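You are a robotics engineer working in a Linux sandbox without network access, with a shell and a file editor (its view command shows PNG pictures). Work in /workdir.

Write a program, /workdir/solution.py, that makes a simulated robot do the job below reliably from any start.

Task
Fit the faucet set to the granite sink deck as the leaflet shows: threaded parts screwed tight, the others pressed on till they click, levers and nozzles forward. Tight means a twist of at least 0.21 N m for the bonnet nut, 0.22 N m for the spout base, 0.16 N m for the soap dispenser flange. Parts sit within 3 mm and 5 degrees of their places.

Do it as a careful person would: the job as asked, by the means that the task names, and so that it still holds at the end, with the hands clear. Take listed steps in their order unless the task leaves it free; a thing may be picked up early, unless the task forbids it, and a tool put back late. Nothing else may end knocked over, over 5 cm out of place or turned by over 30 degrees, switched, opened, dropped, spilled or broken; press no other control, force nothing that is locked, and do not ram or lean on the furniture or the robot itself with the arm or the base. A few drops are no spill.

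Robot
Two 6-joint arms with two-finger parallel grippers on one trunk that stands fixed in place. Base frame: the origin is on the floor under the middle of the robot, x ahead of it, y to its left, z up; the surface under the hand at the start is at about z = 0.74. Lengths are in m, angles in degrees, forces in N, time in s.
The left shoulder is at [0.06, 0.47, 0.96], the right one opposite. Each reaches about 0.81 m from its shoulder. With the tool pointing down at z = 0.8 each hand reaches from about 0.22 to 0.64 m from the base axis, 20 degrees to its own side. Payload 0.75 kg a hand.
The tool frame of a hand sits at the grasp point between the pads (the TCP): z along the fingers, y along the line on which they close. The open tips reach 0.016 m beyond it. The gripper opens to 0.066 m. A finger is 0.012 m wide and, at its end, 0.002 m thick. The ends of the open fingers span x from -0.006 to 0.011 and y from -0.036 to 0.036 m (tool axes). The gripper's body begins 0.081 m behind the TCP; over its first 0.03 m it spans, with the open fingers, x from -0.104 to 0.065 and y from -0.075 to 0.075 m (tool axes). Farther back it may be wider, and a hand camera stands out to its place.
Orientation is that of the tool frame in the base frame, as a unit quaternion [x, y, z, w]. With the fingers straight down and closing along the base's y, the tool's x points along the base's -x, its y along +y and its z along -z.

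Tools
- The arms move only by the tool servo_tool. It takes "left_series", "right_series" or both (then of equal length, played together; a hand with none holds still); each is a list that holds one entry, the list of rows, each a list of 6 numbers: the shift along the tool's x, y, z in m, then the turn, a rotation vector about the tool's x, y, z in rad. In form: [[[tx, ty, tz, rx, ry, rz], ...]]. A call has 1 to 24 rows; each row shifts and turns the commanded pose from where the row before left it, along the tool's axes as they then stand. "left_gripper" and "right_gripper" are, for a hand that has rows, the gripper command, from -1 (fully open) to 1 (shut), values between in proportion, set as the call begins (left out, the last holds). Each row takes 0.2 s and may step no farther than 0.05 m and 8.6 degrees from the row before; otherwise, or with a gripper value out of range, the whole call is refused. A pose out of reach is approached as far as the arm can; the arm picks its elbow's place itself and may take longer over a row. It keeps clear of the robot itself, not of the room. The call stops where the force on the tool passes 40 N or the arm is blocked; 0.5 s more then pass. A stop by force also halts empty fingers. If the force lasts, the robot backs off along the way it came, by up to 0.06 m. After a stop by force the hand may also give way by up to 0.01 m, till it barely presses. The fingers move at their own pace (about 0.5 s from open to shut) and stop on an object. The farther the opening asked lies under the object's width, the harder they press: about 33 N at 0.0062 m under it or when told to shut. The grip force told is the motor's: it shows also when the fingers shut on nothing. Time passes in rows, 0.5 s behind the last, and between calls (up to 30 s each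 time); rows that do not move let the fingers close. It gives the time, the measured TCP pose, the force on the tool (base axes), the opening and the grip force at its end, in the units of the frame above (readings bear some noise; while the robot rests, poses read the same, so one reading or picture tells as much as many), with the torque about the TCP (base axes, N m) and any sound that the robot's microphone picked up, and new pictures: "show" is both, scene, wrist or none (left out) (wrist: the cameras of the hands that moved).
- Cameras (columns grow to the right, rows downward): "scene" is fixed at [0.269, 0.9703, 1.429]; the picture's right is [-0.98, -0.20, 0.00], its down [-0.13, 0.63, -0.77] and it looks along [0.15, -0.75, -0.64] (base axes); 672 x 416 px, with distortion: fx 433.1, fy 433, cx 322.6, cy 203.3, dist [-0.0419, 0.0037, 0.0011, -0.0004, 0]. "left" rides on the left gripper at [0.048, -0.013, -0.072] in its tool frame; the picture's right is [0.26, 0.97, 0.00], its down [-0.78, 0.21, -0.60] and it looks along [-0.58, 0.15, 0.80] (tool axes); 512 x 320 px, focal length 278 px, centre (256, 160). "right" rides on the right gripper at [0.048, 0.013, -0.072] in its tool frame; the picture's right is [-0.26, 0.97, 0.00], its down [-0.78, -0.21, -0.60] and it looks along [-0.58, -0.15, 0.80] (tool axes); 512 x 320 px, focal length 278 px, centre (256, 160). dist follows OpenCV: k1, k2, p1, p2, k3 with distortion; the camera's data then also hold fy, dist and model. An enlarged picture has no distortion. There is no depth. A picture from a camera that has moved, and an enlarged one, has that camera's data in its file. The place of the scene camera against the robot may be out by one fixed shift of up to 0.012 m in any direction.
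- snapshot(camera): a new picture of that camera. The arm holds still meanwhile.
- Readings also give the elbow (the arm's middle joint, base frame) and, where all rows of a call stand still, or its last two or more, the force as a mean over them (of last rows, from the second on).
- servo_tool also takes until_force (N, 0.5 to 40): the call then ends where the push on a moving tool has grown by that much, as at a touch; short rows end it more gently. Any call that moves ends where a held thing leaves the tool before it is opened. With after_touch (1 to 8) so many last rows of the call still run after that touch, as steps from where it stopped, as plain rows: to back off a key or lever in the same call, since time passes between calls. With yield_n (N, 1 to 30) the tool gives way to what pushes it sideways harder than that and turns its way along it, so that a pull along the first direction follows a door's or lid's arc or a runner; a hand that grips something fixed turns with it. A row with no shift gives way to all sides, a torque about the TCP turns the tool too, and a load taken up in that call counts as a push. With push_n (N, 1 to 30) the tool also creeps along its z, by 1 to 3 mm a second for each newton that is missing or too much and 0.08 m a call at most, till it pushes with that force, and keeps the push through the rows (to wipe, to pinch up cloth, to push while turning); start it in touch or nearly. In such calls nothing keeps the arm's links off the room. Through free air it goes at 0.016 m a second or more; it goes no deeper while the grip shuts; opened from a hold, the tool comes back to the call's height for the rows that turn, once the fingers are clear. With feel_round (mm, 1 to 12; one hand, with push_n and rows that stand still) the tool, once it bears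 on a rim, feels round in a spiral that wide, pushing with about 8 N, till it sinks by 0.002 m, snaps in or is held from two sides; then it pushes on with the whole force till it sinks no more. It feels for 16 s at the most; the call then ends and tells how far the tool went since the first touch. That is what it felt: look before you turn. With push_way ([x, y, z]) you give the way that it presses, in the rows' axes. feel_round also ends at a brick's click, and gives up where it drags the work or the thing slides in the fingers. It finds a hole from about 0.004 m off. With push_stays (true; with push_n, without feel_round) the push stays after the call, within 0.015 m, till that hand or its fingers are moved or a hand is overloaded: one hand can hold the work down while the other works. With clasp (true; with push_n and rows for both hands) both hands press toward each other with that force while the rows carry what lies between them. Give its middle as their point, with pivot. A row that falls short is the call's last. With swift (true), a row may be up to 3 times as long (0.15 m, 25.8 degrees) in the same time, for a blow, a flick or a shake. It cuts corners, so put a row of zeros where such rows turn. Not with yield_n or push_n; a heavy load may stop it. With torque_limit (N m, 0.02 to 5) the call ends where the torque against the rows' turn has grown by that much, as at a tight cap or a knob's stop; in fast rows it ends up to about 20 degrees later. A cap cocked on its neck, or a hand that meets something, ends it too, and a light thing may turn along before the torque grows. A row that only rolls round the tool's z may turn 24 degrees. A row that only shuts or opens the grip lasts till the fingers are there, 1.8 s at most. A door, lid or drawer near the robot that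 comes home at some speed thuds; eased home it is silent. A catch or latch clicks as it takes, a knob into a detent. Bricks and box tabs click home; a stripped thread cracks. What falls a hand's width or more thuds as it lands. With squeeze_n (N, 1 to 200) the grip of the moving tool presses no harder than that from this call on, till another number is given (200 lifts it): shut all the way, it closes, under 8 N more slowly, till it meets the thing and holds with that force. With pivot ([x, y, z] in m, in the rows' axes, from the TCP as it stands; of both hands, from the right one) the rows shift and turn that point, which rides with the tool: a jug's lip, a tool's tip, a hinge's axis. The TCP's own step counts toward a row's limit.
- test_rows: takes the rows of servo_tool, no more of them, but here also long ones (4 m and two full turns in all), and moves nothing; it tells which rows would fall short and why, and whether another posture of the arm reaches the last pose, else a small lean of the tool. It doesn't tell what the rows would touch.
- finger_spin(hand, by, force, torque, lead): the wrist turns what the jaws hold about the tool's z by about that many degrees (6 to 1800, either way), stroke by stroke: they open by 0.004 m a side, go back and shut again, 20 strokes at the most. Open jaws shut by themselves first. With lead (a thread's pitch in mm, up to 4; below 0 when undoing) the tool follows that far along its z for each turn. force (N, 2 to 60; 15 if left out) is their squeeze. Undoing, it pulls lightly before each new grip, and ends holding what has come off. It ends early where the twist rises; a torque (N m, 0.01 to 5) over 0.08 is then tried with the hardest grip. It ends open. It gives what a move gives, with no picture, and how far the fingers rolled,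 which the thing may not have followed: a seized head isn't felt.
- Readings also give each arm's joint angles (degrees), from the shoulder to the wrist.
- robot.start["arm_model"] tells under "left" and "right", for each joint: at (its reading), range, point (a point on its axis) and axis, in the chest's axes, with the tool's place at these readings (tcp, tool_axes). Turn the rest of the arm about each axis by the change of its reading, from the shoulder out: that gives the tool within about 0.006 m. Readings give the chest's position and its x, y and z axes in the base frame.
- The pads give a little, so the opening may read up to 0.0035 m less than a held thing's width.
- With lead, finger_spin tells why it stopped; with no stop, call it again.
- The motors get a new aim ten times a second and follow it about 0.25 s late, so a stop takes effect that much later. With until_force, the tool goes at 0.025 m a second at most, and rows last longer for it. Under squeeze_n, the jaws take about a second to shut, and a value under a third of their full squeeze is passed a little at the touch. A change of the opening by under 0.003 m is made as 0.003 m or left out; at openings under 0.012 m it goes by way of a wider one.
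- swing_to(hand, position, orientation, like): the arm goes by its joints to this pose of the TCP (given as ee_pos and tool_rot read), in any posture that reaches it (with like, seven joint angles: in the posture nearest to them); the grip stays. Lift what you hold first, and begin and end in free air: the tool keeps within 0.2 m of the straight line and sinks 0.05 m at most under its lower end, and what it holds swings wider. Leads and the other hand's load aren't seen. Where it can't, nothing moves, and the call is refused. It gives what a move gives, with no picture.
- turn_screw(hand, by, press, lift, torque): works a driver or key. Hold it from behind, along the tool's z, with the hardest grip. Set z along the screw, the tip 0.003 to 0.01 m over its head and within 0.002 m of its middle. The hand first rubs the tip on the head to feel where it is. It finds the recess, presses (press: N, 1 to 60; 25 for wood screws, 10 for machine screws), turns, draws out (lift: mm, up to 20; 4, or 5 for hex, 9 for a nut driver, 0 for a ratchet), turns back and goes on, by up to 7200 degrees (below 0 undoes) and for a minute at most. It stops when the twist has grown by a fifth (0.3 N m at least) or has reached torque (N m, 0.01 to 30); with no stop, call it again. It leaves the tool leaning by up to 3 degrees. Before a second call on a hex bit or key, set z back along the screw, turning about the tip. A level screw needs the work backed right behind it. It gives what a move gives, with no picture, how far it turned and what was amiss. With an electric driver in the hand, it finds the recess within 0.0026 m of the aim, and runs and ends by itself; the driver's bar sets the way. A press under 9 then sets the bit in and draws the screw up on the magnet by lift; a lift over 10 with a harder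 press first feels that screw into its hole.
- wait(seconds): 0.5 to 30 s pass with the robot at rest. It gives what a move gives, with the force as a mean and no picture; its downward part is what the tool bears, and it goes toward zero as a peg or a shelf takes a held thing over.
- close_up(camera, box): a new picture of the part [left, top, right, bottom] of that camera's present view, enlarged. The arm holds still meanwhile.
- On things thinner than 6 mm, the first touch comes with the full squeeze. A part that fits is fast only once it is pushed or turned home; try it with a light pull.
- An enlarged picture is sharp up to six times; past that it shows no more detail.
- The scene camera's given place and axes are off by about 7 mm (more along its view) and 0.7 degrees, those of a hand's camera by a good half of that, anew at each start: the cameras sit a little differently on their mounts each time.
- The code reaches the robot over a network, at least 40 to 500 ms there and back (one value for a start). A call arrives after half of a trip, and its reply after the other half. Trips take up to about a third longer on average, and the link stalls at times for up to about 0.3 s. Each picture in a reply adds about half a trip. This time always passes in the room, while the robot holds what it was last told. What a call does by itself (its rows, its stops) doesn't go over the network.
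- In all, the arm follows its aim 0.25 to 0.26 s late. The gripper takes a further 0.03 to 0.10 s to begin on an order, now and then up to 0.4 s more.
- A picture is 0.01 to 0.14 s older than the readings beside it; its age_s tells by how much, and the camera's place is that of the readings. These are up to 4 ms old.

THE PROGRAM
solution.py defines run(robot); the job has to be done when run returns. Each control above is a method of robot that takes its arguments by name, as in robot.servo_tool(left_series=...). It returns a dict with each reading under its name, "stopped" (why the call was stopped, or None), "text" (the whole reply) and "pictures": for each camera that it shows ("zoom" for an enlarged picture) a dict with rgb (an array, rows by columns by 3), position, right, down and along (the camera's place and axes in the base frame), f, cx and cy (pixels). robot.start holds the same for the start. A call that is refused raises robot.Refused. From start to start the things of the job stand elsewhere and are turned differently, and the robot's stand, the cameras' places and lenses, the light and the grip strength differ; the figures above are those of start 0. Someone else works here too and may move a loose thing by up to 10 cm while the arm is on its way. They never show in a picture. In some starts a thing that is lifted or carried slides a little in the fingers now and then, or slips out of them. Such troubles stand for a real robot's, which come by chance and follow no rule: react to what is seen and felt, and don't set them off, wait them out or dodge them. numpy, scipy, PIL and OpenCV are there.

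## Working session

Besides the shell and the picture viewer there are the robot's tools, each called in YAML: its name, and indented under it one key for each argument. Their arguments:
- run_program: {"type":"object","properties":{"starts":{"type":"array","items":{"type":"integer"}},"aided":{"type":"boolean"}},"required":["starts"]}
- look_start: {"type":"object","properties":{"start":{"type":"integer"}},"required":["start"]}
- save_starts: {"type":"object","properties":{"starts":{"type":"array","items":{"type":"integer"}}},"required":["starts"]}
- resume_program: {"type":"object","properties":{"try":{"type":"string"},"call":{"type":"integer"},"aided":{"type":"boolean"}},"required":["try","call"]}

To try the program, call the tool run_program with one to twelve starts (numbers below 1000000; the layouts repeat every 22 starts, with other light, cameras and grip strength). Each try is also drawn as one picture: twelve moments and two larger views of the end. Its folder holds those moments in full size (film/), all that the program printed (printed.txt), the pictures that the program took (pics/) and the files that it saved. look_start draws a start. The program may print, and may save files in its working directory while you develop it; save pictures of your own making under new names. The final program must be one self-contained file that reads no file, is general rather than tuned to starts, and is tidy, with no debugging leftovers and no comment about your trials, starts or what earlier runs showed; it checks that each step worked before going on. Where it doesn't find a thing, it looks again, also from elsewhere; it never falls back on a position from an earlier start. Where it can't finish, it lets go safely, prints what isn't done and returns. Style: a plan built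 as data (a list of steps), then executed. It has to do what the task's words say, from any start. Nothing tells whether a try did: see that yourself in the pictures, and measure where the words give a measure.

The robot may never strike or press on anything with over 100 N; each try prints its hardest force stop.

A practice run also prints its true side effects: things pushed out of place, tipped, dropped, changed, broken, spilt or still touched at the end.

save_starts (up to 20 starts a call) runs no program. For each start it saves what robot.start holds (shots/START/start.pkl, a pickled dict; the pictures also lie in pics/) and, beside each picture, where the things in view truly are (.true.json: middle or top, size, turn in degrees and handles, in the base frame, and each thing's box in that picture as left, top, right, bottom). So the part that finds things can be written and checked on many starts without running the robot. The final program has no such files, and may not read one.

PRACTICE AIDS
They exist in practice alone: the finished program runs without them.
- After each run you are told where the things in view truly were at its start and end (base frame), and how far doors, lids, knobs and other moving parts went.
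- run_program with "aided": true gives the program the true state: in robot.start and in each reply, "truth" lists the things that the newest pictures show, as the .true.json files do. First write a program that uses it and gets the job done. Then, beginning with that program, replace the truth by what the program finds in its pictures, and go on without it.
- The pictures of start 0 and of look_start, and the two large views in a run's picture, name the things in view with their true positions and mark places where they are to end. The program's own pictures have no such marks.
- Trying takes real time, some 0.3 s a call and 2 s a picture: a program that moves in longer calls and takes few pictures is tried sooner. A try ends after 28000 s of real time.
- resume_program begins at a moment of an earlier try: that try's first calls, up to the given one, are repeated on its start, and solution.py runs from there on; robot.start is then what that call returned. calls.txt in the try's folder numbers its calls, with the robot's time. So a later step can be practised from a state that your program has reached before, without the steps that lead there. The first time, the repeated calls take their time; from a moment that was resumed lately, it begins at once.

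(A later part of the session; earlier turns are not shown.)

```bash
cd /workdir; ls; wc -l src/*.py dev/*.py; ls runs | tail -15
```

```text
dev
pics
runs
shots
solution.py
src
start0
tmp
   103 src/00_head.py
   259 src/10_arm.py
   202 src/15_shapes.py
   187 src/20_view.py
   135 src/30_fit.py
   133 src/40_scene.py
   101 src/45_find.py
   183 src/50_grasp.py
   200 src/60_route.py
   271 src/70_work.py
   204 src/72_survey.py
    46 src/75_plan.py
   321 src/80_fitter.py
   158 src/85_deck.py
   126 src/90_job.py
    74 dev/ba.py
    48 dev/base.py
     3 dev/build.py
    14 dev/build_logged.py
    16 dev/draw.py
     4 dev/ed.py
   104 dev/full.py
    92 dev/harness.py
    23 dev/joints.py
    31 dev/k2.py
    20 dev/kin.py
    26 dev/lib.py
    25 dev/rz.py
   131 dev/sim.py
    16 dev/track.py
    38 dev/tune.py
    19 dev/world1.py
     6 dev/wrap_whole.py
  3319 total
041_start34
041_start35
041_start41
042_start20
042_start21
042_start25
042_start30
042_start32
042_start33
042_start37
042_start39
042_start40
042_start53
042_start56
042_start63
```

```bash
cd /workdir; cat src/00_head.py src/75_plan.py src/90_job.py
```

```text
"""Fits the faucet set to the granite sink deck.

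The robot first calibrates both arms and hand cameras from overlapping pictures of the table, and finds
the deck and the parts by matching shape models to those pictures. It then works through PLAN. Each part
is looked at again, grasped with a tool tilt that can reach its station, measured in the fingers, pressed
or screwed home, and checked. Lengths are in m and angles in rad, unless a name says otherwise.
"""
import contextlib
import copy
import itertools
import math
import operator
from dataclasses import dataclass

import cv2
import numpy as np
from scipy import ndimage
from scipy.optimize import linear_sum_assignment
from scipy.spatial import ConvexHull, cKDTree
from scipy.spatial.transform import Rotation

MM = 0.001
DEG = math.pi / 180
UP = np.array([0.0, 0.0, 1.0])
TABLE = 0.74


class Failed(Exception):
    """A step did not work."""


class Lost(Failed):
    """A thing is not where it was last seen."""


# ---------------------------------------------------------------- poses (4 x 4 matrices)

def turn(axis, angle):
    """Pose that turns about x (0), y (1) or z (2); the angle may be an array."""
    angle = np.asarray(angle, float)
    pose = np.broadcast_to(np.eye(4), angle.shape + (4, 4)).copy()
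    i, j = (axis + 1) % 3, (axis + 2) % 3
    pose[..., i, i] = pose[..., j, j] = np.cos(angle)
    pose[..., j, i] = np.sin(angle)
    pose[..., i, j] = -np.sin(angle)
    return pose


def shift(x=0.0, y=0.0, z=0.0):
    offset = np.stack(np.broadcast_arrays(x, y, z), -1)
    pose = np.broadcast_to(np.eye(4), offset.shape[:-1] + (4, 4)).copy()
    pose[..., :3, 3] = offset
    return pose


def from_step(step):
    """Pose from six numbers: a shift and a rotation vector."""
    step = np.asarray(step)
    pose = shift(step[..., 0], step[..., 1], step[..., 2])
    pose[..., :3, :3] = Rotation.from_rotvec(step[..., 3:]).as_matrix()
    return pose


def to_step(pose):
    return np.r_[pose[:3, 3], Rotation.from_matrix(pose[:3, :3]).as_rotvec()]


def inverse(pose):
    return np.linalg.inv(pose)


def about(frame, motion):
    """A motion that is given in a frame, as seen from outside."""
    return frame @ motion @ inverse(frame)


def apply(pose, points):
    return points @ np.swapaxes(pose[..., :3, :3], -1, -2) + pose[..., None, :3, 3]


def unit(vectors):
    return vectors / np.maximum(np.linalg.norm(vectors, axis=-1, keepdims=True), 1e-12)


def thinned(points, spacing):
    return points[np.unique(np.floor(points / spacing), axis=0, return_index=True)[1]]


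def wrap(angle, period=2 * math.pi):
    return (angle + period / 2) % period - period / 2


def heading(pose):
    return math.atan2(pose[1, 0], pose[0, 0])


def angle_between(a, b):
    return math.acos(np.clip(unit(a) @ unit(b), -1, 1))


def hand_down(yaw, tilt):
    """Tool orientation: fingers down, then leaning by tilt so that they point along the bearing yaw."""
    return turn(2, yaw) @ turn(1, math.pi - np.asarray(tilt))
# ---------------------------------------------------------------- the plan

@dataclass(frozen=True)
class Step:
    """A part and its station, and how it is fastened there.

    Three heights over the deck (mm) tell where the part first meets its seat, how far it slides in under a
    light touch, and where it is home. It is screwed to a twist (N m), or pressed with up to a push (N), till it
    clicks if it has a catch. A ring is slipped on, and a part that swivels can still be turned in its seat.
    A part whose foot the holding hand can't see is watched from the other hand.
    """
    part: str
    station: str
    entry: float
    slides: float
    seat: float
    twist: float = 0.0
    push: float = 33.0
    clicks: bool = False
    ring: bool = False
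    swivels: bool = False
    watched: bool = False


PLAN = [
    Step("gasket", "spout stud", 25, 12, 0, push=12, ring=True),
    Step("blue cartridge", "cold valve", 22, 18.5, 1),
    Step("red cartridge", "hot valve", 22, 18.5, 1),
    Step("spout base", "spout stud", 25, 8, 3, twist=0.22),
    Step("nut", "cold valve", 25, 21, 13, twist=0.21),
    Step("nut", "hot valve", 25, 21, 13, twist=0.21),
    Step("escutcheon", "cold valve", 29, 0, 0, push=12),
    Step("escutcheon", "hot valve", 29, 0, 0, push=12),
    Step("cold lever", "cold valve", 57, 43, 37, clicks=True),
    Step("hot lever", "hot valve", 57, 43, 37, clicks=True),
    Step("blue button", "cold valve", 69, 65.5, 62, clicks=True),
    Step("red button", "hot valve", 69, 65.5, 62, clicks=True),
    Step("cap", "air gap body", 34, 28, 22, clicks=True),
    Step("cover", "air gap body", 38, 8, 0, clicks=True),
    Step("flange", "soap stud", 15, 8, 0, twist=0.16),
    Step("holder", "sprayer hole", 0, -8, -14, clicks=True),
    Step("pump", "soap stud", 4, -28, -28, push=10),
    Step("pump head", "soap stud", 50, 45, 39, clicks=True, swivels=True),
    Step("sprayer", "sprayer hole", 26, -4, -4, push=10, swivels=True),
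    Step("spout", "spout stud", 43, 19, 14, clicks=True, watched=True),
]
# ---------------------------------------------------------------- the job

ATTEMPTS = 6
TIME_LIMIT = 5200
HEIGHT_TOLERANCE = 3 * MM
TURN_TOLERANCE = 2.5 * DEG
LOCKED_TURN_TOLERANCE = 4.2 * DEG


class Job(Shifter):
    """Works through a plan, and starts a step over when it goes wrong."""

    def __init__(self, robot, plan):
        super().__init__(robot)
        self.troubles = (Failed, robot.Refused, ArithmeticError, LookupError, ValueError, cv2.error)
        self.to_do = list(plan)

    def part_for(self, step):
        things = [thing for thing in self.scene.of_kind(step.part) if thing.loose]
        if not things:
            raise Lost(f"the {step.part} can't be found")
        return min(things, key=lambda thing: np.linalg.norm((thing.pose - self.home(step))[:3, 3]))

    def mount(self, step, thing, latched=False):
        """Brings a part to its station, by as many moves as that takes, and fastens it; returns whether it got fast."""
        for _ in range(8):
            move = self.router.next_move(thing, shift(z=step.slides * step.ring * MM) @ self.home(step), step)
            if self.aim_at(thing, move):
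                self.grab(thing, move)
                if latched:
                    self.pull_off()
                self.lift()
                if move.final and step.ring:
                    return self.slip_on(step, move.pose)
                if move.final:
                    return self.fasten(step, self.insert(step, move.pose))
                self.set_down(move.pose)
                latched = False
        raise Failed(f"the {step.part} can't be brought to its station")

    def finish(self, step, thing, fast):
        """Checks a part on its station, and presses, turns or refits it until it sits right."""
        presses = nudges = 0
        for _ in range(14):
            height, turned = self.check(step, thing)
            if step.swivels and abs(turned) > min(TURN_TOLERANCE + nudges * DEG / 2, LOCKED_TURN_TOLERANCE):
                self.straighten(step, thing, -np.sign(turned) * min(1 + nudges, 4) * DEG)
                nudges += abs(turned) < 8 * DEG
            elif abs(turned) > LOCKED_TURN_TOLERANCE or not self.in_line(step, thing):
                fast = self.mount(step, thing, latched=step.clicks)
            elif fast and height < HEIGHT_TOLERANCE + presses * MM:
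                return
            elif presses < 3:
                fast, presses = self.fasten_again(step, thing), presses + 1
            else:
                break
        raise Failed(f"the {step.part} does not sit right")

    def make_room(self, step):
        """Shifts the deck or the stand if a step calls for that; returns whether anything may have moved.

        Before a stud that serves as a handle is covered, the needs of all later steps are looked after as well.
        """
        if self.tow(step, self.part_for(step)):
            return True
        coming = []
        for step in self.to_do if step.station in HANDLES.values() else [step]:
            for thing in [self.part_for(step)] if any(thing.loose for thing in self.scene.of_kind(step.part)) else ():
                if self.shift_deck(self.pull_for(thing, coming) or self.pull_near(step, thing)):
                    return True
                coming.append(Thing(thing.kind, thing.shape, self.home(step)))
        return False

    def fit(self, step):
        for _ in range(6):
            if not self.make_room(step):
                break
            self.survey(self.to_do)
        thing = self.part_for(step)
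        self.finish(step, thing, not self.in_line(step, thing) and self.mount(step, thing))
        thing.pose, thing.loose = self.seated(step, thing), False

    def free_hand(self):
        """Takes the hand away from the work, and leaves on the table what it holds."""
        arm = self.arm
        arm.push = 0
        if self.load and not self.load.loose:
            self.let_go()
        elif self.load:
            self.set_down(self.router.aside(arm, self.load, self.hold))
        else:
            arm.fingers(max(arm.gap, (1 - arm.grip) / 2 * GRIP_OPEN))
            self.back_off()

    def carry_out(self):
        """Fits the parts one by one; those that it could not fit stay in to_do."""
        failures, surveyed = 0, False
        while self.to_do and failures < ATTEMPTS and max(arm.reply["time_s"] for arm in self.arms) < TIME_LIMIT:
            step = self.to_do[0]
            try:
                if failures:
                    self.free_hand()
                if not surveyed:
                    self.survey(self.to_do)
                surveyed = True
                self.fit(step)
                print(f"{step.part} fitted at the {step.station}")
                self.to_do, failures = self.to_do[1:], 0
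            except self.troubles as trouble:
                print(f"{step.part}: {trouble}")
                failures, surveyed = failures + 1, False

    def withdraw(self):
        """Tidies up, lets go of everything and parks the arm."""
        for action in [self.push_back] * (not self.to_do) + [self.free_hand, self.park]:
            try:
                action()
            except self.troubles as trouble:
                print(trouble)


def run(robot):
    job = Job(robot, PLAN)
    job.carry_out()
    job.withdraw()
    print("Not done: " + ", ".join(step.part for step in job.to_do) if job.to_do else "All parts are fitted.")
```

```bash
cd /workdir; cat src/70_work.py
```

```text
# ---------------------------------------------------------------- handling parts

LIFTS = np.array([25, 50, 90, 140, 200, 260]) * MM
FOUND = 0.25


def corners(shape):
    return np.array(list(itertools.product(*zip(shape.low, shape.high))))


class Handler:
    """Moves one arm at a time, takes parts and lets go of them."""

    def __init__(self, robot):
        self.arms = [Arm(robot, "left"), Arm(robot, "right")]
        self.scene = Scene()
        self.router = Router(self.scene, self.arms)
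        self.random = np.random.default_rng(0)
        self.arm = None
        self.load = self.hold = self.grip = None
        self.second_looks = 0

    # -- getting about

    def use(self, arm):
        if self.arm is not arm:
            self.park()
        self.arm = arm

    def park(self):
        self.travel(shift(0.22, 0.55 * self.arm.side, 1.12) @ hand_down(0, 0))

    def clear(self, path, relief, margin=3):
        """Whether the hand and its load keep clear of all things along a path of joint vectors."""
        points = self.scene.hand.points(self.arm.gap)
        if self.load:
            points = np.vstack([points, apply(self.hold, self.load.shape.sparse)])
        else:
            points = np.vstack([points, self.scene.hand.points((1 - self.arm.grip) / 2 * GRIP_OPEN)[:-len(self.scene.hand.body)]])
        points = apply(self.arm.chain(path)[-1], points)
        return (points[..., 2].min() > relief.table + relief.margins[margin] and points[..., 0].min() > 0.02
                and not relief.touches(points, margin).any())

    def column(self, q, relief):
        """Joint vectors that lift the hand from q stage by stage, drawn in or out as far as the reach and the load demand."""
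        arm, stages, drawn = self.arm, [q], 0.0
        tool = arm.chain(q)[-1]
        inward = unit((arm.shoulder - tool[:3, 3]) * [1, 1, 0])
        for lift in LIFTS:
            draws = drawn + 0.015 * bool(arm.burden) + np.array(sorted(np.arange(-0.06, 0.1, 0.005), key=abs))
            options = arm.solve(shift(*(lift * UP + draws[:, None] * inward).T) @ tool, stages[-1])
            fine = np.flatnonzero(arm.reaches(options))
            if not len(fine) or self.clear(stages[-1][None], relief, 1) and not self.clear(np.linspace(stages[-1], options[fine[0]], 4), relief, 0):
                break
            stages, drawn = stages + [options[fine[0]]], draws[fine[0]]
        return stages

    def levelled(self, path):
        """A path with the wrist so changed that the load leans no more than it has to, as far as the wrist can."""
        arm = self.arm
        tools = arm.chain(path)[-1]
        axes = (tools @ self.hold)[:, :3, 2]
        wanted = unit(np.linspace(axes[0], axes[-1], len(path)))
        turns = unit(np.cross(axes, wanted)) * np.arccos(np.clip((axes * wanted).sum(1, keepdims=True), -1, 1))
        wrists = shift(*(tools @ shift(z=-arm.hand))[:, :3, 3].T)
        for share in (1, 0.75, 0.5, 0.25):
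            level = arm.solve(about(wrists, from_step(np.hstack([0 * turns, share * turns]))) @ tools, path)
            if arm.reaches(level)[1:-1].all() and np.abs(np.diff(level, axis=0)).max() < 25 * DEG:
                return level
        return path

    def way_to(self, start, end, relief):
        """Via points that go up from the start, across and down to the end; None if there are none."""
        ups, downs = self.column(start, relief), self.column(end, relief)
        for i, j in sorted(itertools.product(range(len(ups)), range(len(downs))), key=sum):
            near = np.abs(ups[i] - downs[j]).max() < 15 * DEG
            across, careful = np.linspace(ups[i], downs[j], 8 if near else 30), self.arm.burden and not near
            across = self.levelled(across) if careful else across
            if self.clear(across, relief, 2 if near else 3):
                return (ups[1:i + 1] + ups[i:i + 1] * (i > 0) + list(across[1:-1] if careful else [])
                        + downs[j:j + 1] * (j > 0) + downs[j::-1])
        return None

    def travel(self, tool, **options):
        arm, relief = self.arm, self.scene.relief(self.load)
        end = arm.solve(tool)
        if np.isnan(end).any():
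            raise Failed("out of reach")
        if not arm.aim_known:
            arm.swing(arm.goal)
        vias = self.way_to(arm.goal, end, relief)
        if vias is None:
            home = arm.solve(shift(0.3, 0.25 * arm.side, 1.1) @ hand_down(-0.5 * arm.side, 0.2))
            halves = self.way_to(arm.goal, home, relief), self.way_to(home, end, relief)
            if None in halves:
                raise Failed("no free way")
            vias = halves[0] + halves[1]
        arm.trim = np.zeros(3)
        arm.journey(arm.legs(vias), **options)
        self.feel_load()
        if arm.cut_short:
            raise Lost("the arm was stopped on its way")

    def reach(self, tool):
        """Goes up and round to a tool pose nearby if something stands in the straight way to it."""
        arm = self.arm
        if not self.clear(np.linspace(arm.goal, arm.solve(tool, arm.goal), 12), self.scene.relief(self.load), 1):
            self.travel(tool)

    def standoff(self, tool):
        """The tool pose drawn back along the fingers until the hand is clear of all things, as far as the arm can."""
        arm, relief = self.arm, self.scene.relief()
        backs = tool @ shift(z=-np.array([0.025, 0.035, 0.05, 0.065, 0.08, 0.11]))
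        for margin, (back, q) in itertools.product((2, 1, 0), zip(backs, arm.solve(backs, arm.solve(tool)))):
            if arm.reaches(q) and self.clear(q[None], relief, margin):
                return back
        return backs[1]

    def back_off(self):
        with contextlib.suppress(Failed):
            self.arm.glide(self.standoff(self.arm.target), step=0.008)

    # -- looking

    @staticmethod
    def places_near(tool, rises):
        """Tool poses above and behind the given one, and how far off each is."""
        back = unit(tool[:3, 0] * [1, 1, 0])
        offsets = np.array(list(itertools.product(range(-45, 130, 15), range(-30, 35, 15), rises))) * MM
        offsets = offsets @ [back, np.cross(UP, back), UP]
        return list(zip(shift(*offsets.T) @ tool, 4 * np.linalg.norm(offsets, axis=1)))

    def cameras(self, arm, yaws, tilts):
        """Tool poses at the origin, and for each the place of the camera and its free line of sight."""
        tools = hand_down(yaws * DEG, tilts * DEG) @ turn(0, self.random.uniform(-15, 15, len(yaws)) * DEG)
        cameras = tools @ inverse(arm.sample.tool) @ arm.sample.pose
        return tools, cameras[:, :3, 3], unit(cameras[:, :3, 2] - 0.15 * cameras[:, :3, 1])

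    def places_round(self, thing):
        """Tool poses of any orientation that look obliquely at a thing, and how awkward each is."""
        arm, count = self.arm, 900
        tools, eyes, sights = self.cameras(arm, self.random.uniform(-180, 180, count), self.random.uniform(-75, 35, count))
        farther = self.random.uniform(0, 0.1, count)
        tools = shift(*(thing.middle - eyes - (0.11 + 1.5 * thing.shape.radius + farther)[:, None] * sights).T) @ tools
        awkward = 0.5 + 1.5 * farther + 0.5 * np.abs(sights[:, 2] + 0.72)
        return list(zip(*(values[arm.comfortable(arm.solve(tools))] for values in (tools, awkward))))

    def lookout(self, places, points, blockers=(), margin=3):
        """Of (tool pose, cost), the free pose from which the camera best sees the points past the fingers and the load."""
        arm, relief = self.arm, self.scene.relief(self.load)
        view = arm.sample.with_gap(arm.gap if self.load else (1 - arm.grip) / 2 * GRIP_OPEN)
        views = [view.within(view.tool @ inverse(tool)) for tool, _ in places]
        hopes = np.array([moved.shows(points).mean() - cost for moved, (_, cost) in zip(views, places)])
        options = []
        for index in np.argsort(-hopes):
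            if options and (len(options) > 50 or hopes[index] < max(options, key=MERIT)[0]):
                break
            tool, cost = places[index]
            q = arm.solve(tool)
            if arm.comfortable(q) and self.clear(q[None], relief, margin):
                in_front = list(blockers) + ([(self.load.shape, tool @ self.hold)] if self.load else [])
                options.append((views[index].shows(points, in_front).mean() - cost, tool))
        if not options:
            raise Failed("no place to look from")
        return max(options, key=MERIT)[1]

    def look_at(self, thing, tool=None, steepness=0.0):
        """A view of the thing, from near a tool pose if that shows enough of it, and rather not flatter than a slope."""
        points, eye = apply(thing.pose, thing.shape.sparse), (inverse(self.arm.sample.tool) @ self.arm.sample.pose)[:, 3]
        places = self.places_round(thing) + (self.places_near(tool, (30, 50, 70, 100)) if tool is not None else [])
        places = [(place, cost + 2 * max(steepness - unit((place @ eye)[:3] - thing.middle)[2], 0)) for place, cost in places]
        self.arm.set_gap(GRIP_OPEN)
        self.travel(self.lookout(places, points[::len(points) // 60 + 1], self.scene.around(thing.middle, thing)), show="wrist")
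        return self.arm.view()

    def sight(self, thing, view):
        """Corrects the pose of a resting thing."""
        lean = 0.2 if thing.pose[2, 2] > 0.999 and thing.kind != "spout" else 1.5
        pose, score = locate(thing.shape, thing.pose, [view], (3.5, 3.5, 1.2, lean, lean, 5),
                             others=self.scene.around(thing.middle, thing))
        if score < FOUND:
            raise Lost(f"the {thing.kind} is not where it was")
        thing.pose = pose

    @property
    def squash(self):
        """How a soft load is narrowed between the fingers."""
        squashed = self.grip.shut and self.arm.gap < (self.grip.shut + 2.5) * MM
        return np.diag([1, self.arm.gap / (self.grip.width * MM) if squashed else 1, 1, 1])

    def measure_hold(self):
        """Finds how the load lies in the fingers, as far as it can be seen."""
        arm, load = self.arm, self.load
        view = arm.view().enlarged(apply(arm.pose @ self.hold, corners(load.shape)))
        others = [(shape, inverse(view.tool) @ pose) for shape, pose in self.scene.around(view.tool[:3, 3], load)]
        guesses = [(0.06, (1.2, 0.4, 1.2, 1, 1.5, 1), PADS), (0, (3.5, 0.4, 3.5, 1.5, 7, 2), PADS)]
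        if not self.router.grasps(load).round:
            guesses.append((0, (1, 1, 1, 1, 1, 9), self.hold @ shift(z=self.grip.low * MM)))
        fits = [(locate(load.shape, self.squash @ self.hold, [view.within(view.tool)], spread, frame, others), favour)
                for favour, spread, frame in guesses]
        (fitted, score), _ = max(fits, key=lambda fit: fit[0][1] + fit[1])
        if 0 < score < FOUND:
            self.doubt_load()
        self.hold = fitted @ inverse(self.squash @ self.hold) @ self.hold

    def doubt_load(self):
        """Gives up on a load that is not seen where it should be. A soft one is first squeezed, to feel if it is there at all."""
        if self.grip.shut:
            self.arm.fingers((self.grip.shut - 8) * MM)
            self.feel_load(self.arm.reply[self.arm.name + "_grip_force"] < 2)
        raise Failed(f"the {self.load.kind} lies badly in the fingers")

    def feel_load(self, gone=False):
        if self.load and (gone or self.arm.gap < max(self.grip.width * (0.6 if self.grip.shut else 1) - 8, 2) * MM):
            kind, self.load, self.arm.burden = self.load.kind, None, 0.0
            raise Lost(f"the {kind} is not in the fingers")

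    # -- taking and letting go

    def aim_at(self, thing, move):
        """Looks at a thing from near the grasp; returns False if it has shifted so far that the move has to be planned anew."""
        self.use(move.arm)
        planned = thing.pose @ move.grasp
        self.sight(thing, self.look_at(thing, planned, 0.7 if abs(thing.pose[2, 2]) < 0.5 else 0.5))
        shifted = np.linalg.norm((thing.pose @ move.grasp - planned)[:3, 3]) > (5 + 3 * self.second_looks) * MM
        self.second_looks = self.second_looks + 1 if shifted else 0
        return not shifted

    def grab(self, thing, move):
        arm, tool = self.arm, thing.pose @ move.grasp
        arm.set_gap(move.grip.gap)
        self.travel(self.standoff(tool))
        if not arm.approach(tool, tool[:3, 2]):
            raise Lost(f"the fingers met something on their way to the {thing.kind}")
        for gap in move.grip.shut + np.array([7, 3.5, 0]) if move.grip.shut else [0]:
            arm.fingers(gap * MM)
        self.load, self.hold, self.grip = thing, inverse(arm.pose) @ thing.pose, move.grip
        self.hold[1, 3], arm.clicks = inverse(move.grasp)[1, 3], 0
        self.feel_load()

    def lift(self):
        self.arm.burden = self.router.grasps(self.load).weight
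        self.arm.glide(shift(z=0.048) @ self.arm.target, step=0.008, show="wrist")
        self.feel_load()
        self.measure_hold()

    def let_go(self):
        arm = self.arm
        if self.load.loose:
            self.load.pose = arm.pose @ self.hold
        self.load, arm.burden = None, 0.0
        arm.fingers(self.grip.gap)
        if not arm.aim_known:
            arm.swing(arm.q)
        self.back_off()

    def set_down(self, pose):
        thing, tool = self.load, pose @ inverse(self.hold)
        self.travel(shift(z=0.03) @ tool)
        if not self.arm.approach(shift(z=-MM) @ tool, -UP):
            self.arm.ease()
        self.let_go()
        thing.pose = shift(*((thing.pose - pose)[:3, 3] * [1, 1, 0])) @ pose

    def pick_up(self, thing, move):
        """Takes and lifts a thing; returns False if the move has to be planned anew."""
        if not self.aim_at(thing, move):
            return False
        self.grab(thing, move)
        self.lift()
        return True
```

```bash
cd /workdir; cat src/80_fitter.py
```

```text
# ---------------------------------------------------------------- fitting parts to the deck

TWIST_FRICTION = 0.1


class Fitter(Surveyor):
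    """Sets parts into their seats, fastens them and checks them."""

    def follow_deck(self, views, point, others=()):
        """Corrects the place of the deck and of all on it by views of a point's surroundings; returns the correction."""
        error, score = locate(self.scene.assembly(), np.eye(4), views, (2, 2, 1.2, 0.15, 0.15, 0.4), shift(*point), others)
        if 0 < score < FOUND:
            raise Lost("the deck is not where it was")
        moved = shift(*apply(error, point[None])[0]) @ turn(2, heading(error)) @ shift(*-point)
        self.scene.move_deck(moved)
        return moved

    def seated(self, step, thing):
        """The pose of a part in its seat, turned as it is now."""
        home = self.home(step)
        return home @ turn(2, heading(inverse(home) @ thing.pose))

    def in_line(self, step, thing):
        """Whether a part is on its station, and so straight that a push can bring it home."""
        offset = np.linalg.norm((thing.pose - self.home(step))[:2, 3])
        return offset < 4 * MM and angle_between(thing.pose[:3, 2], UP) < (16 if step.ring else 5) * DEG

    def headroom(self, step):
        """Height over its seat from which a part is clear of all that stands at its station."""
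        home = self.home(step)
        return max(apply(thing.pose, thing.shape.surface)[:, 2].max() for thing in self.scene.things
                   if not thing.loose and np.linalg.norm((thing.pose - home)[:2, 3]) < 0.01) - home[2, 3]

    def line_up(self, step, goal):
        """Brings the load near its seat, and returns the goal as seen from there."""
        arm, mouth = self.arm, shift(z=self.headroom(step)) @ goal
        rim = apply(mouth, lathe((14, -8), (14, 0), (7, 0), sides=12)[0].reshape(-1, 3))
        self.travel(self.lookout(self.places_near(mouth @ inverse(self.hold), (20, 35, 50, 65)), rim, margin=1), show="wrist")
        view = arm.view()
        self.measure_hold()
        return self.follow_deck([view, view.enlarged(rim)], mouth[:3, 3], [(self.load.shape, view.tool @ self.hold)]) @ goal

    def enter(self, step, seat):
        """Feels for the mouth of the seat with light touches, and returns the tool's seated pose as felt, or None."""
        arm, top, entry = self.arm, self.headroom(step), (step.entry - step.seat) * MM
        inside = ((step.entry + step.slides) / 2 - step.seat) * MM
        stops = np.r_[top + 0.018, np.linspace(top + 0.01, entry + 0.004, 2 + int((top - entry) / 0.008))]
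        spots = np.stack(np.meshgrid(*[np.linspace(-5, 5, 21) * MM] * 2), -1)
        chance, spot = np.exp(-0.5 * (spots ** 2).sum(-1) / (1.3 * MM) ** 2), np.zeros(2)
        self.reach(shift(z=stops[0]) @ seat)
        for _ in range(5):
            aim, arm.trim = shift(*spot) @ seat, arm.trim * [1, 1, 0]
            for height in stops:
                arm.glide(shift(z=height) @ aim, step=0.006)
                if height < stops[0] and (arm.pose - arm.target)[2, 3] > 6 * MM:
                    break
                arm.learn_trim((0.7, 0.7, 0.5))
            tried = (arm.pose - seat)[:2, 3]
            if self.press(aim, 8, inside - 1.2 * MM) < inside:
                return shift(*(arm.pose - seat)[:2, 3]) @ seat
            chance *= 1 - 0.85 * np.exp(-(((spots - tried) ** 2).sum(-1) / (1.3 * MM) ** 2) ** 2)
            spot = spots.reshape(-1, 2)[ndimage.gaussian_filter(chance, 2).argmax()]
            arm.push = 0
            arm.glide(shift(z=top + 0.024) @ aim)
        return None

    @contextlib.contextmanager
    def watching(self, goal):
        """Turns the camera of the idle hand on a place for a while."""
        idle = self.arms[self.arm is self.arms[0]]
        parked, post = idle.goal, shift(0.34, 0.36 * idle.side, 1.06)
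        idle.journey(idle.legs([idle.solve(post @ hand_down(math.atan2(*(goal - post)[1::-1, 3]), 25 * DEG))]))
        try:
            yield
        finally:
            idle.journey(idle.legs([parked]))

    def sight_load(self, point):
        """Finds where the load is against the deck near a point, from both hands."""
        arm, load, hold, views = self.arm, self.load, self.squash @ self.hold, []
        for watcher in self.arms:
            arm.note(watcher.call([STILL], show="wrist"))
            pose = arm.pose @ hold
            view = watcher.view().enlarged(np.vstack([apply(pose, load.shape.sparse), point + np.array([[1, 1, -1], [-1, -1, -1]]) * 0.026]))
            error, score = locate(self.scene.assembly(), np.eye(4), [view], (2, 2, 2, 0.1, 0.1, 0.1), shift(*point), [(load.shape, pose)])
            views += [view.within(error @ arm.pose)] * bool(score > FOUND)
        spread = (1.5, 1.5, 1.5, 2, 2, 0.1 if self.router.grasps(load).round else 2.5)
        others = [(shape, inverse(arm.pose) @ pose) for shape, pose in self.scene.around(point, load)]
        seen, score = locate(load.shape, hold, views, spread, self.hold @ shift(*load.shape.middle), others)
        if score > 0.6 * FOUND:
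            self.hold = seen @ inverse(hold) @ self.hold

    def hover(self, goal, heights):
        """Brings the load down over a goal, with stops at which the aim is corrected."""
        self.reach(shift(z=heights[0]) @ goal @ inverse(self.hold))
        for height in heights:
            self.arm.glide(shift(z=height) @ goal @ inverse(self.hold), step=0.006)
            self.arm.learn_trim((0.6, 0.6, 0.5))

    def lower(self, goal, depth):
        """Lets the load down over a goal in small steps, to a depth below it or until it is held up; returns how far it leans."""
        arm, tool = self.arm, goal @ inverse(self.hold)
        for height in np.arange((arm.target - tool)[2, 3], -depth - 6 * MM, -1.5 * MM)[1:]:
            arm.glide(shift(z=height) @ tool)
            arm.learn_trim((0.6, 0.6, 0))
            if (arm.pose - tool)[2, 3] < -depth:
                break
        self.measure_hold()
        return (arm.pose @ self.hold)[:2, 2]

    def slip_on(self, step, goal):
        """Lowers a ring over its stud. Where it lands on the rim it tips in the fingers, which tells where to aim next."""
        arm, ring, aside = self.arm, self.load, np.zeros(2)
        with self.watching(goal):
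            mouth = shift(z=step.entry * MM) @ self.line_up(step, shift(z=-step.slides * MM) @ goal)
            for _ in range(5):
                self.hover(shift(*aside) @ mouth, [20 * MM, 13 * MM])
                self.sight_load(mouth[:3, 3])
                lean = self.lower(shift(*aside) @ mouth, 3.5 * MM)
                if np.linalg.norm(lean) < 4 * DEG and (arm.pose @ self.hold - mouth)[2, 3] < -2 * MM:
                    break
                aside = 0.6 * aside - 1.2 * MM * lean / max(np.linalg.norm(lean), 4 * DEG)
                arm.glide(shift(z=0.026) @ arm.target, step=0.006)
            else:
                raise Failed(f"the {ring.kind} does not go on")
            arm.glide(shift(z=(step.slides - step.entry + 3.5) * MM) @ arm.target, step=0.002)
            self.let_go()
        ring.pose = self.home(step)
        return True

    def face(self, goal):
        """Turns the load about its axis until it points as the goal does; returns the turn."""
        arm, turned = self.arm, np.eye(4)
        for _ in range(3):
            self.measure_hold()
            pose = arm.pose @ self.hold
            error = heading(inverse(pose) @ goal)
            if abs(error) < 1.2 * DEG:
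                break
            fix = about(shift(*pose[:3, 3]), turn(2, error))
            arm.glide(fix @ arm.target, step=0.003, show="wrist")
            turned = fix @ turned
        return turned

    def press(self, seat, force, depth=-1):
        """Pushes straight down until the tool is below the depth or sinks no more; returns its height over the seat.

        What the tool stays behind its command is asked of the joints as a force, so that the push does not slant.
        """
        arm = self.arm
        now, trim, clicks = arm.pose[2, 3] - seat[2, 3], arm.trim, arm.clicks
        height = min(arm.target[2, 3] - seat[2, 3] - arm.push * arm.give, now)
        for _ in range(40):
            before, limit = now, now - 0.003 - force * arm.give
            height = max(height - 0.004 - min(arm.push, 4) * arm.give, limit)
            level = max(height, now - 0.003)
            arm.learn_trim((0.55, 0.55, 0))
            arm.push = (level - height) / arm.give + 0.1
            arm.glide(shift(z=level) @ seat, step=0.003)
            now = arm.pose[2, 3] - seat[2, 3]
            if arm.cut_short or arm.clicks > clicks or now < depth or height == limit and before - now < 0.4 * MM:
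                break
        arm.trim = trim
        self.feel_load()
        return now

    def pull_off(self):
        """Pulls the load straight up until its catch lets go."""
        arm, start = self.arm, self.arm.target
        for arm.push in range(-4, -37, -4):
            arm.glide(shift(z=0.003) @ start, step=0.003)
            if arm.cut_short or (arm.pose - start)[2, 3] > 0.008:
                break
        arm.push = 0

    def stroke(self, pose, caution):
        """The least and the greatest angle by which the hand can go round a part at this pose."""
        arm, hand, relief = self.arm, self.scene.hand, self.scene.relief(self.load, caution)
        angles = np.arange(-130, 131, 5) * DEG
        tools = pose @ turn(2, angles) @ inverse(self.hold)
        q = arm.solve(tools, arm.goal)
        free = arm.comfortable(q) & np.isfinite(relief.crowding(apply(tools, hand.points(self.grip.gap)), hand.margins))
        smooth = np.abs(np.diff(q, axis=0)).max(1) < 16 * DEG
        low = high = len(angles) // 2
        while high - low < 24:
            ways = [(abs(q[new, 5]), new) for new, link in ((low - 1, low - 1), (high + 1, high))
                    if 0 <= new < len(angles) and free[new] and smooth[link]]
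            if not ways:
                break
            low, high = min(low, min(ways)[1]), max(high, min(ways)[1])
        return angles[low], angles[high]

    def screw(self, step, seat):
        """Turns the load home stroke by stroke, then tightens it in small steps; returns the twist reached."""
        arm = self.arm
        self.press(seat, 3)
        arm.ease()
        pose = shift(z=2 * MM) @ seat @ self.hold
        low, high = self.stroke(pose, 1)
        if high - low < 59 * DEG:
            low, high = self.stroke(pose, 0.33)
        period = 2 * math.pi / self.grip.sides if self.grip.sides else 5 * DEG

        def go_round(start, end, height=0.0, pace=7.5 * DEG, **options):
            angles = np.linspace(start, end, int(abs(end - start) / pace) + 2)[1:]
            arm.play(arm.through(shift(z=height) @ pose @ turn(2, angles) @ inverse(self.hold)), **options)

        def regrip(start, end):
            arm.fingers(self.grip.gap)
            if not arm.aim_known:
                arm.swing(arm.solve(pose @ turn(2, start) @ inverse(self.hold), arm.goal))
            go_round(start, end)
            arm.learn_trim((0.5, 0.5, 0.5))
            arm.fingers(0)
            return end

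        angle, turned, twists = 0.0, 0.0, None
        for _ in range(260 if high - low > 14 * DEG else 0):
            if turned > 5.5 * 2 * math.pi:
                break
            if angle < low + DEG or not arm.aim_known:
                flats = angle + (high - angle + DEG) // period * period
                angle = regrip(angle, flats if flats > low + DEG else high)
            elif twists is None:
                go_round(angle, low, -1.5 * MM, 6 * DEG, rest=0, torque_limit=0.15)
                reached = heading(inverse(pose) @ arm.pose @ self.hold) if arm.cut_short else low
                angle, turned, twists = reached, turned + max(angle - reached, 5 * DEG), [] if arm.cut_short else None
            else:
                go_round(angle, angle - 3 * DEG, -MM, rest=1)
                angle, twists = angle - 3 * DEG, twists + [arm.torque[2] - TWIST_FRICTION]
                if twists[-1] > 1.7 * step.twist or len(twists) > 12 and max(twists) > 1.15 * step.twist:
                    return max(twists)
                if len(twists) > 12:
                    twists = None
        raise Failed("the thread does not take")

    def insert(self, step, goal):
        """Sets the load into the mouth of its seat, and returns the tool's seated pose."""
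        self.arm.clicks = 0
        for _ in range(3):
            goal = self.line_up(step, goal)
            if step.watched:
                mouth = shift(z=self.headroom(step)) @ goal
                self.hover(mouth, [20 * MM])
                with self.watching(mouth):
                    self.sight_load(mouth[:3, 3])
            seat = self.enter(step, goal @ inverse(self.hold))
            if seat is not None:
                return self.face(goal) @ seat if family(step.part) in KEYED else seat
        raise Failed(f"the {step.part} does not go in")

    def fasten(self, step, seat):
        """Screws or presses the load home and lets go of it; returns whether it was felt or heard to get fast."""
        arm, twist = self.arm, 0.0
        if step.twist:
            twist = self.screw(step, seat)
        else:
            if arm.clicks < 1 or not step.clicks:
                self.press(seat, step.push, -12 * MM)
            arm.ease()
        self.let_go()
        return twist >= step.twist and (arm.clicks > 0 or not step.clicks)

    def fasten_again(self, step, thing):
        """Presses on the top of a part that is not home yet, or else takes hold of it anew."""
        if family(step.part) not in TOPS:
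            move = self.router.regrasp(thing, bool(step.twist))
            self.aim_at(thing, move)
            self.grab(thing, move)
            return self.fasten(step, shift(z=(self.home(step) - thing.pose)[2, 3]) @ self.arm.target) or not step.twist
        top = apply(thing.pose, thing.shape.surface)[:, 2].max() - thing.shape.high[2] - self.home(step)[2, 3]
        thing.pose = self.seated(step, thing)
        move = self.router.push_on(thing)
        self.use(move.arm)
        arm = self.arm
        self.follow_deck([self.look_at(thing, shift(z=top) @ thing.pose @ move.grasp)], thing.middle, [(thing.shape, shift(z=top) @ thing.pose)])
        seat = self.seated(step, thing) @ move.grasp
        arm.set_gap(move.grip.gap)
        self.travel(shift(z=top + 0.03) @ seat)
        arm.approach(shift(z=top + 2 * MM) @ seat, -UP)
        self.press(seat, step.push, -6 * MM)
        arm.ease()
        arm.glide(shift(z=top + 0.03) @ seat)
        return True

    def straighten(self, step, thing, beyond):
        """Turns a part in its seat towards the front, and beyond by an angle that the fingers' give takes up."""
        move = self.router.next_turn(thing, self.home(step) @ turn(2, beyond))
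        if self.aim_at(thing, move):
            self.grab(thing, move)
            arm, start, angle = self.arm, self.arm.target, heading(inverse(thing.pose) @ move.pose)
            angles = np.linspace(0, angle, int(abs(angle) / (4 * DEG)) + 3)[1:]
            arm.play(arm.through(about(thing.pose, turn(2, angles)) @ start), show="wrist")
            self.face(move.pose)
            self.let_go()

    def inspect(self, step, thing, tool):
        """Finds the pose of a part on its station, if it can from near a tool pose."""
        view = self.look_at(thing, tool)
        self.follow_deck([view], thing.pose[:3, 3], [(thing.shape, thing.pose)])
        expected = self.seated(step, thing)
        details = corners(thing.shape) if thing.shape.radius < 0.08 else np.array(list(itertools.product((-0.02, 0.02), (-0.02, 0.02), (0, 0.06))))
        views, others = [view, view.enlarged(apply(expected, details))], self.scene.around(thing.middle, thing)
        spread = (0.4, 0.4, 3, 0.7, 0.7, 1 if self.router.grasps(thing).round else 10)
        pose, score = locate(thing.shape, expected, views, spread, expected, others)
        if step.ring:
            cocked = shift(z=18 * MM) @ expected
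            hooked = locate(thing.shape, cocked, views, (1.3, 1.3, 2, 16, 16, 0.1), cocked, others, tries=8)
            pose, score = max((pose, score), hooked, key=lambda fit: fit[1])
        if score < FOUND * (1 + step.ring) or (pose - expected)[2, 3] < -4 * MM:
            raise Lost(f"the {step.part} is not on its station")
        thing.pose = pose

    def check(self, step, thing):
        """Looks at a part on its station, and returns its height over its seat and its turn from forward."""
        try:
            self.inspect(step, thing, self.arm.target)
        except Lost:
            self.inspect(step, thing, None)
        home = self.home(step)
        return (thing.pose - home)[2, 3], heading(inverse(home) @ thing.pose) if family(step.part) in KEYED else 0.0
```

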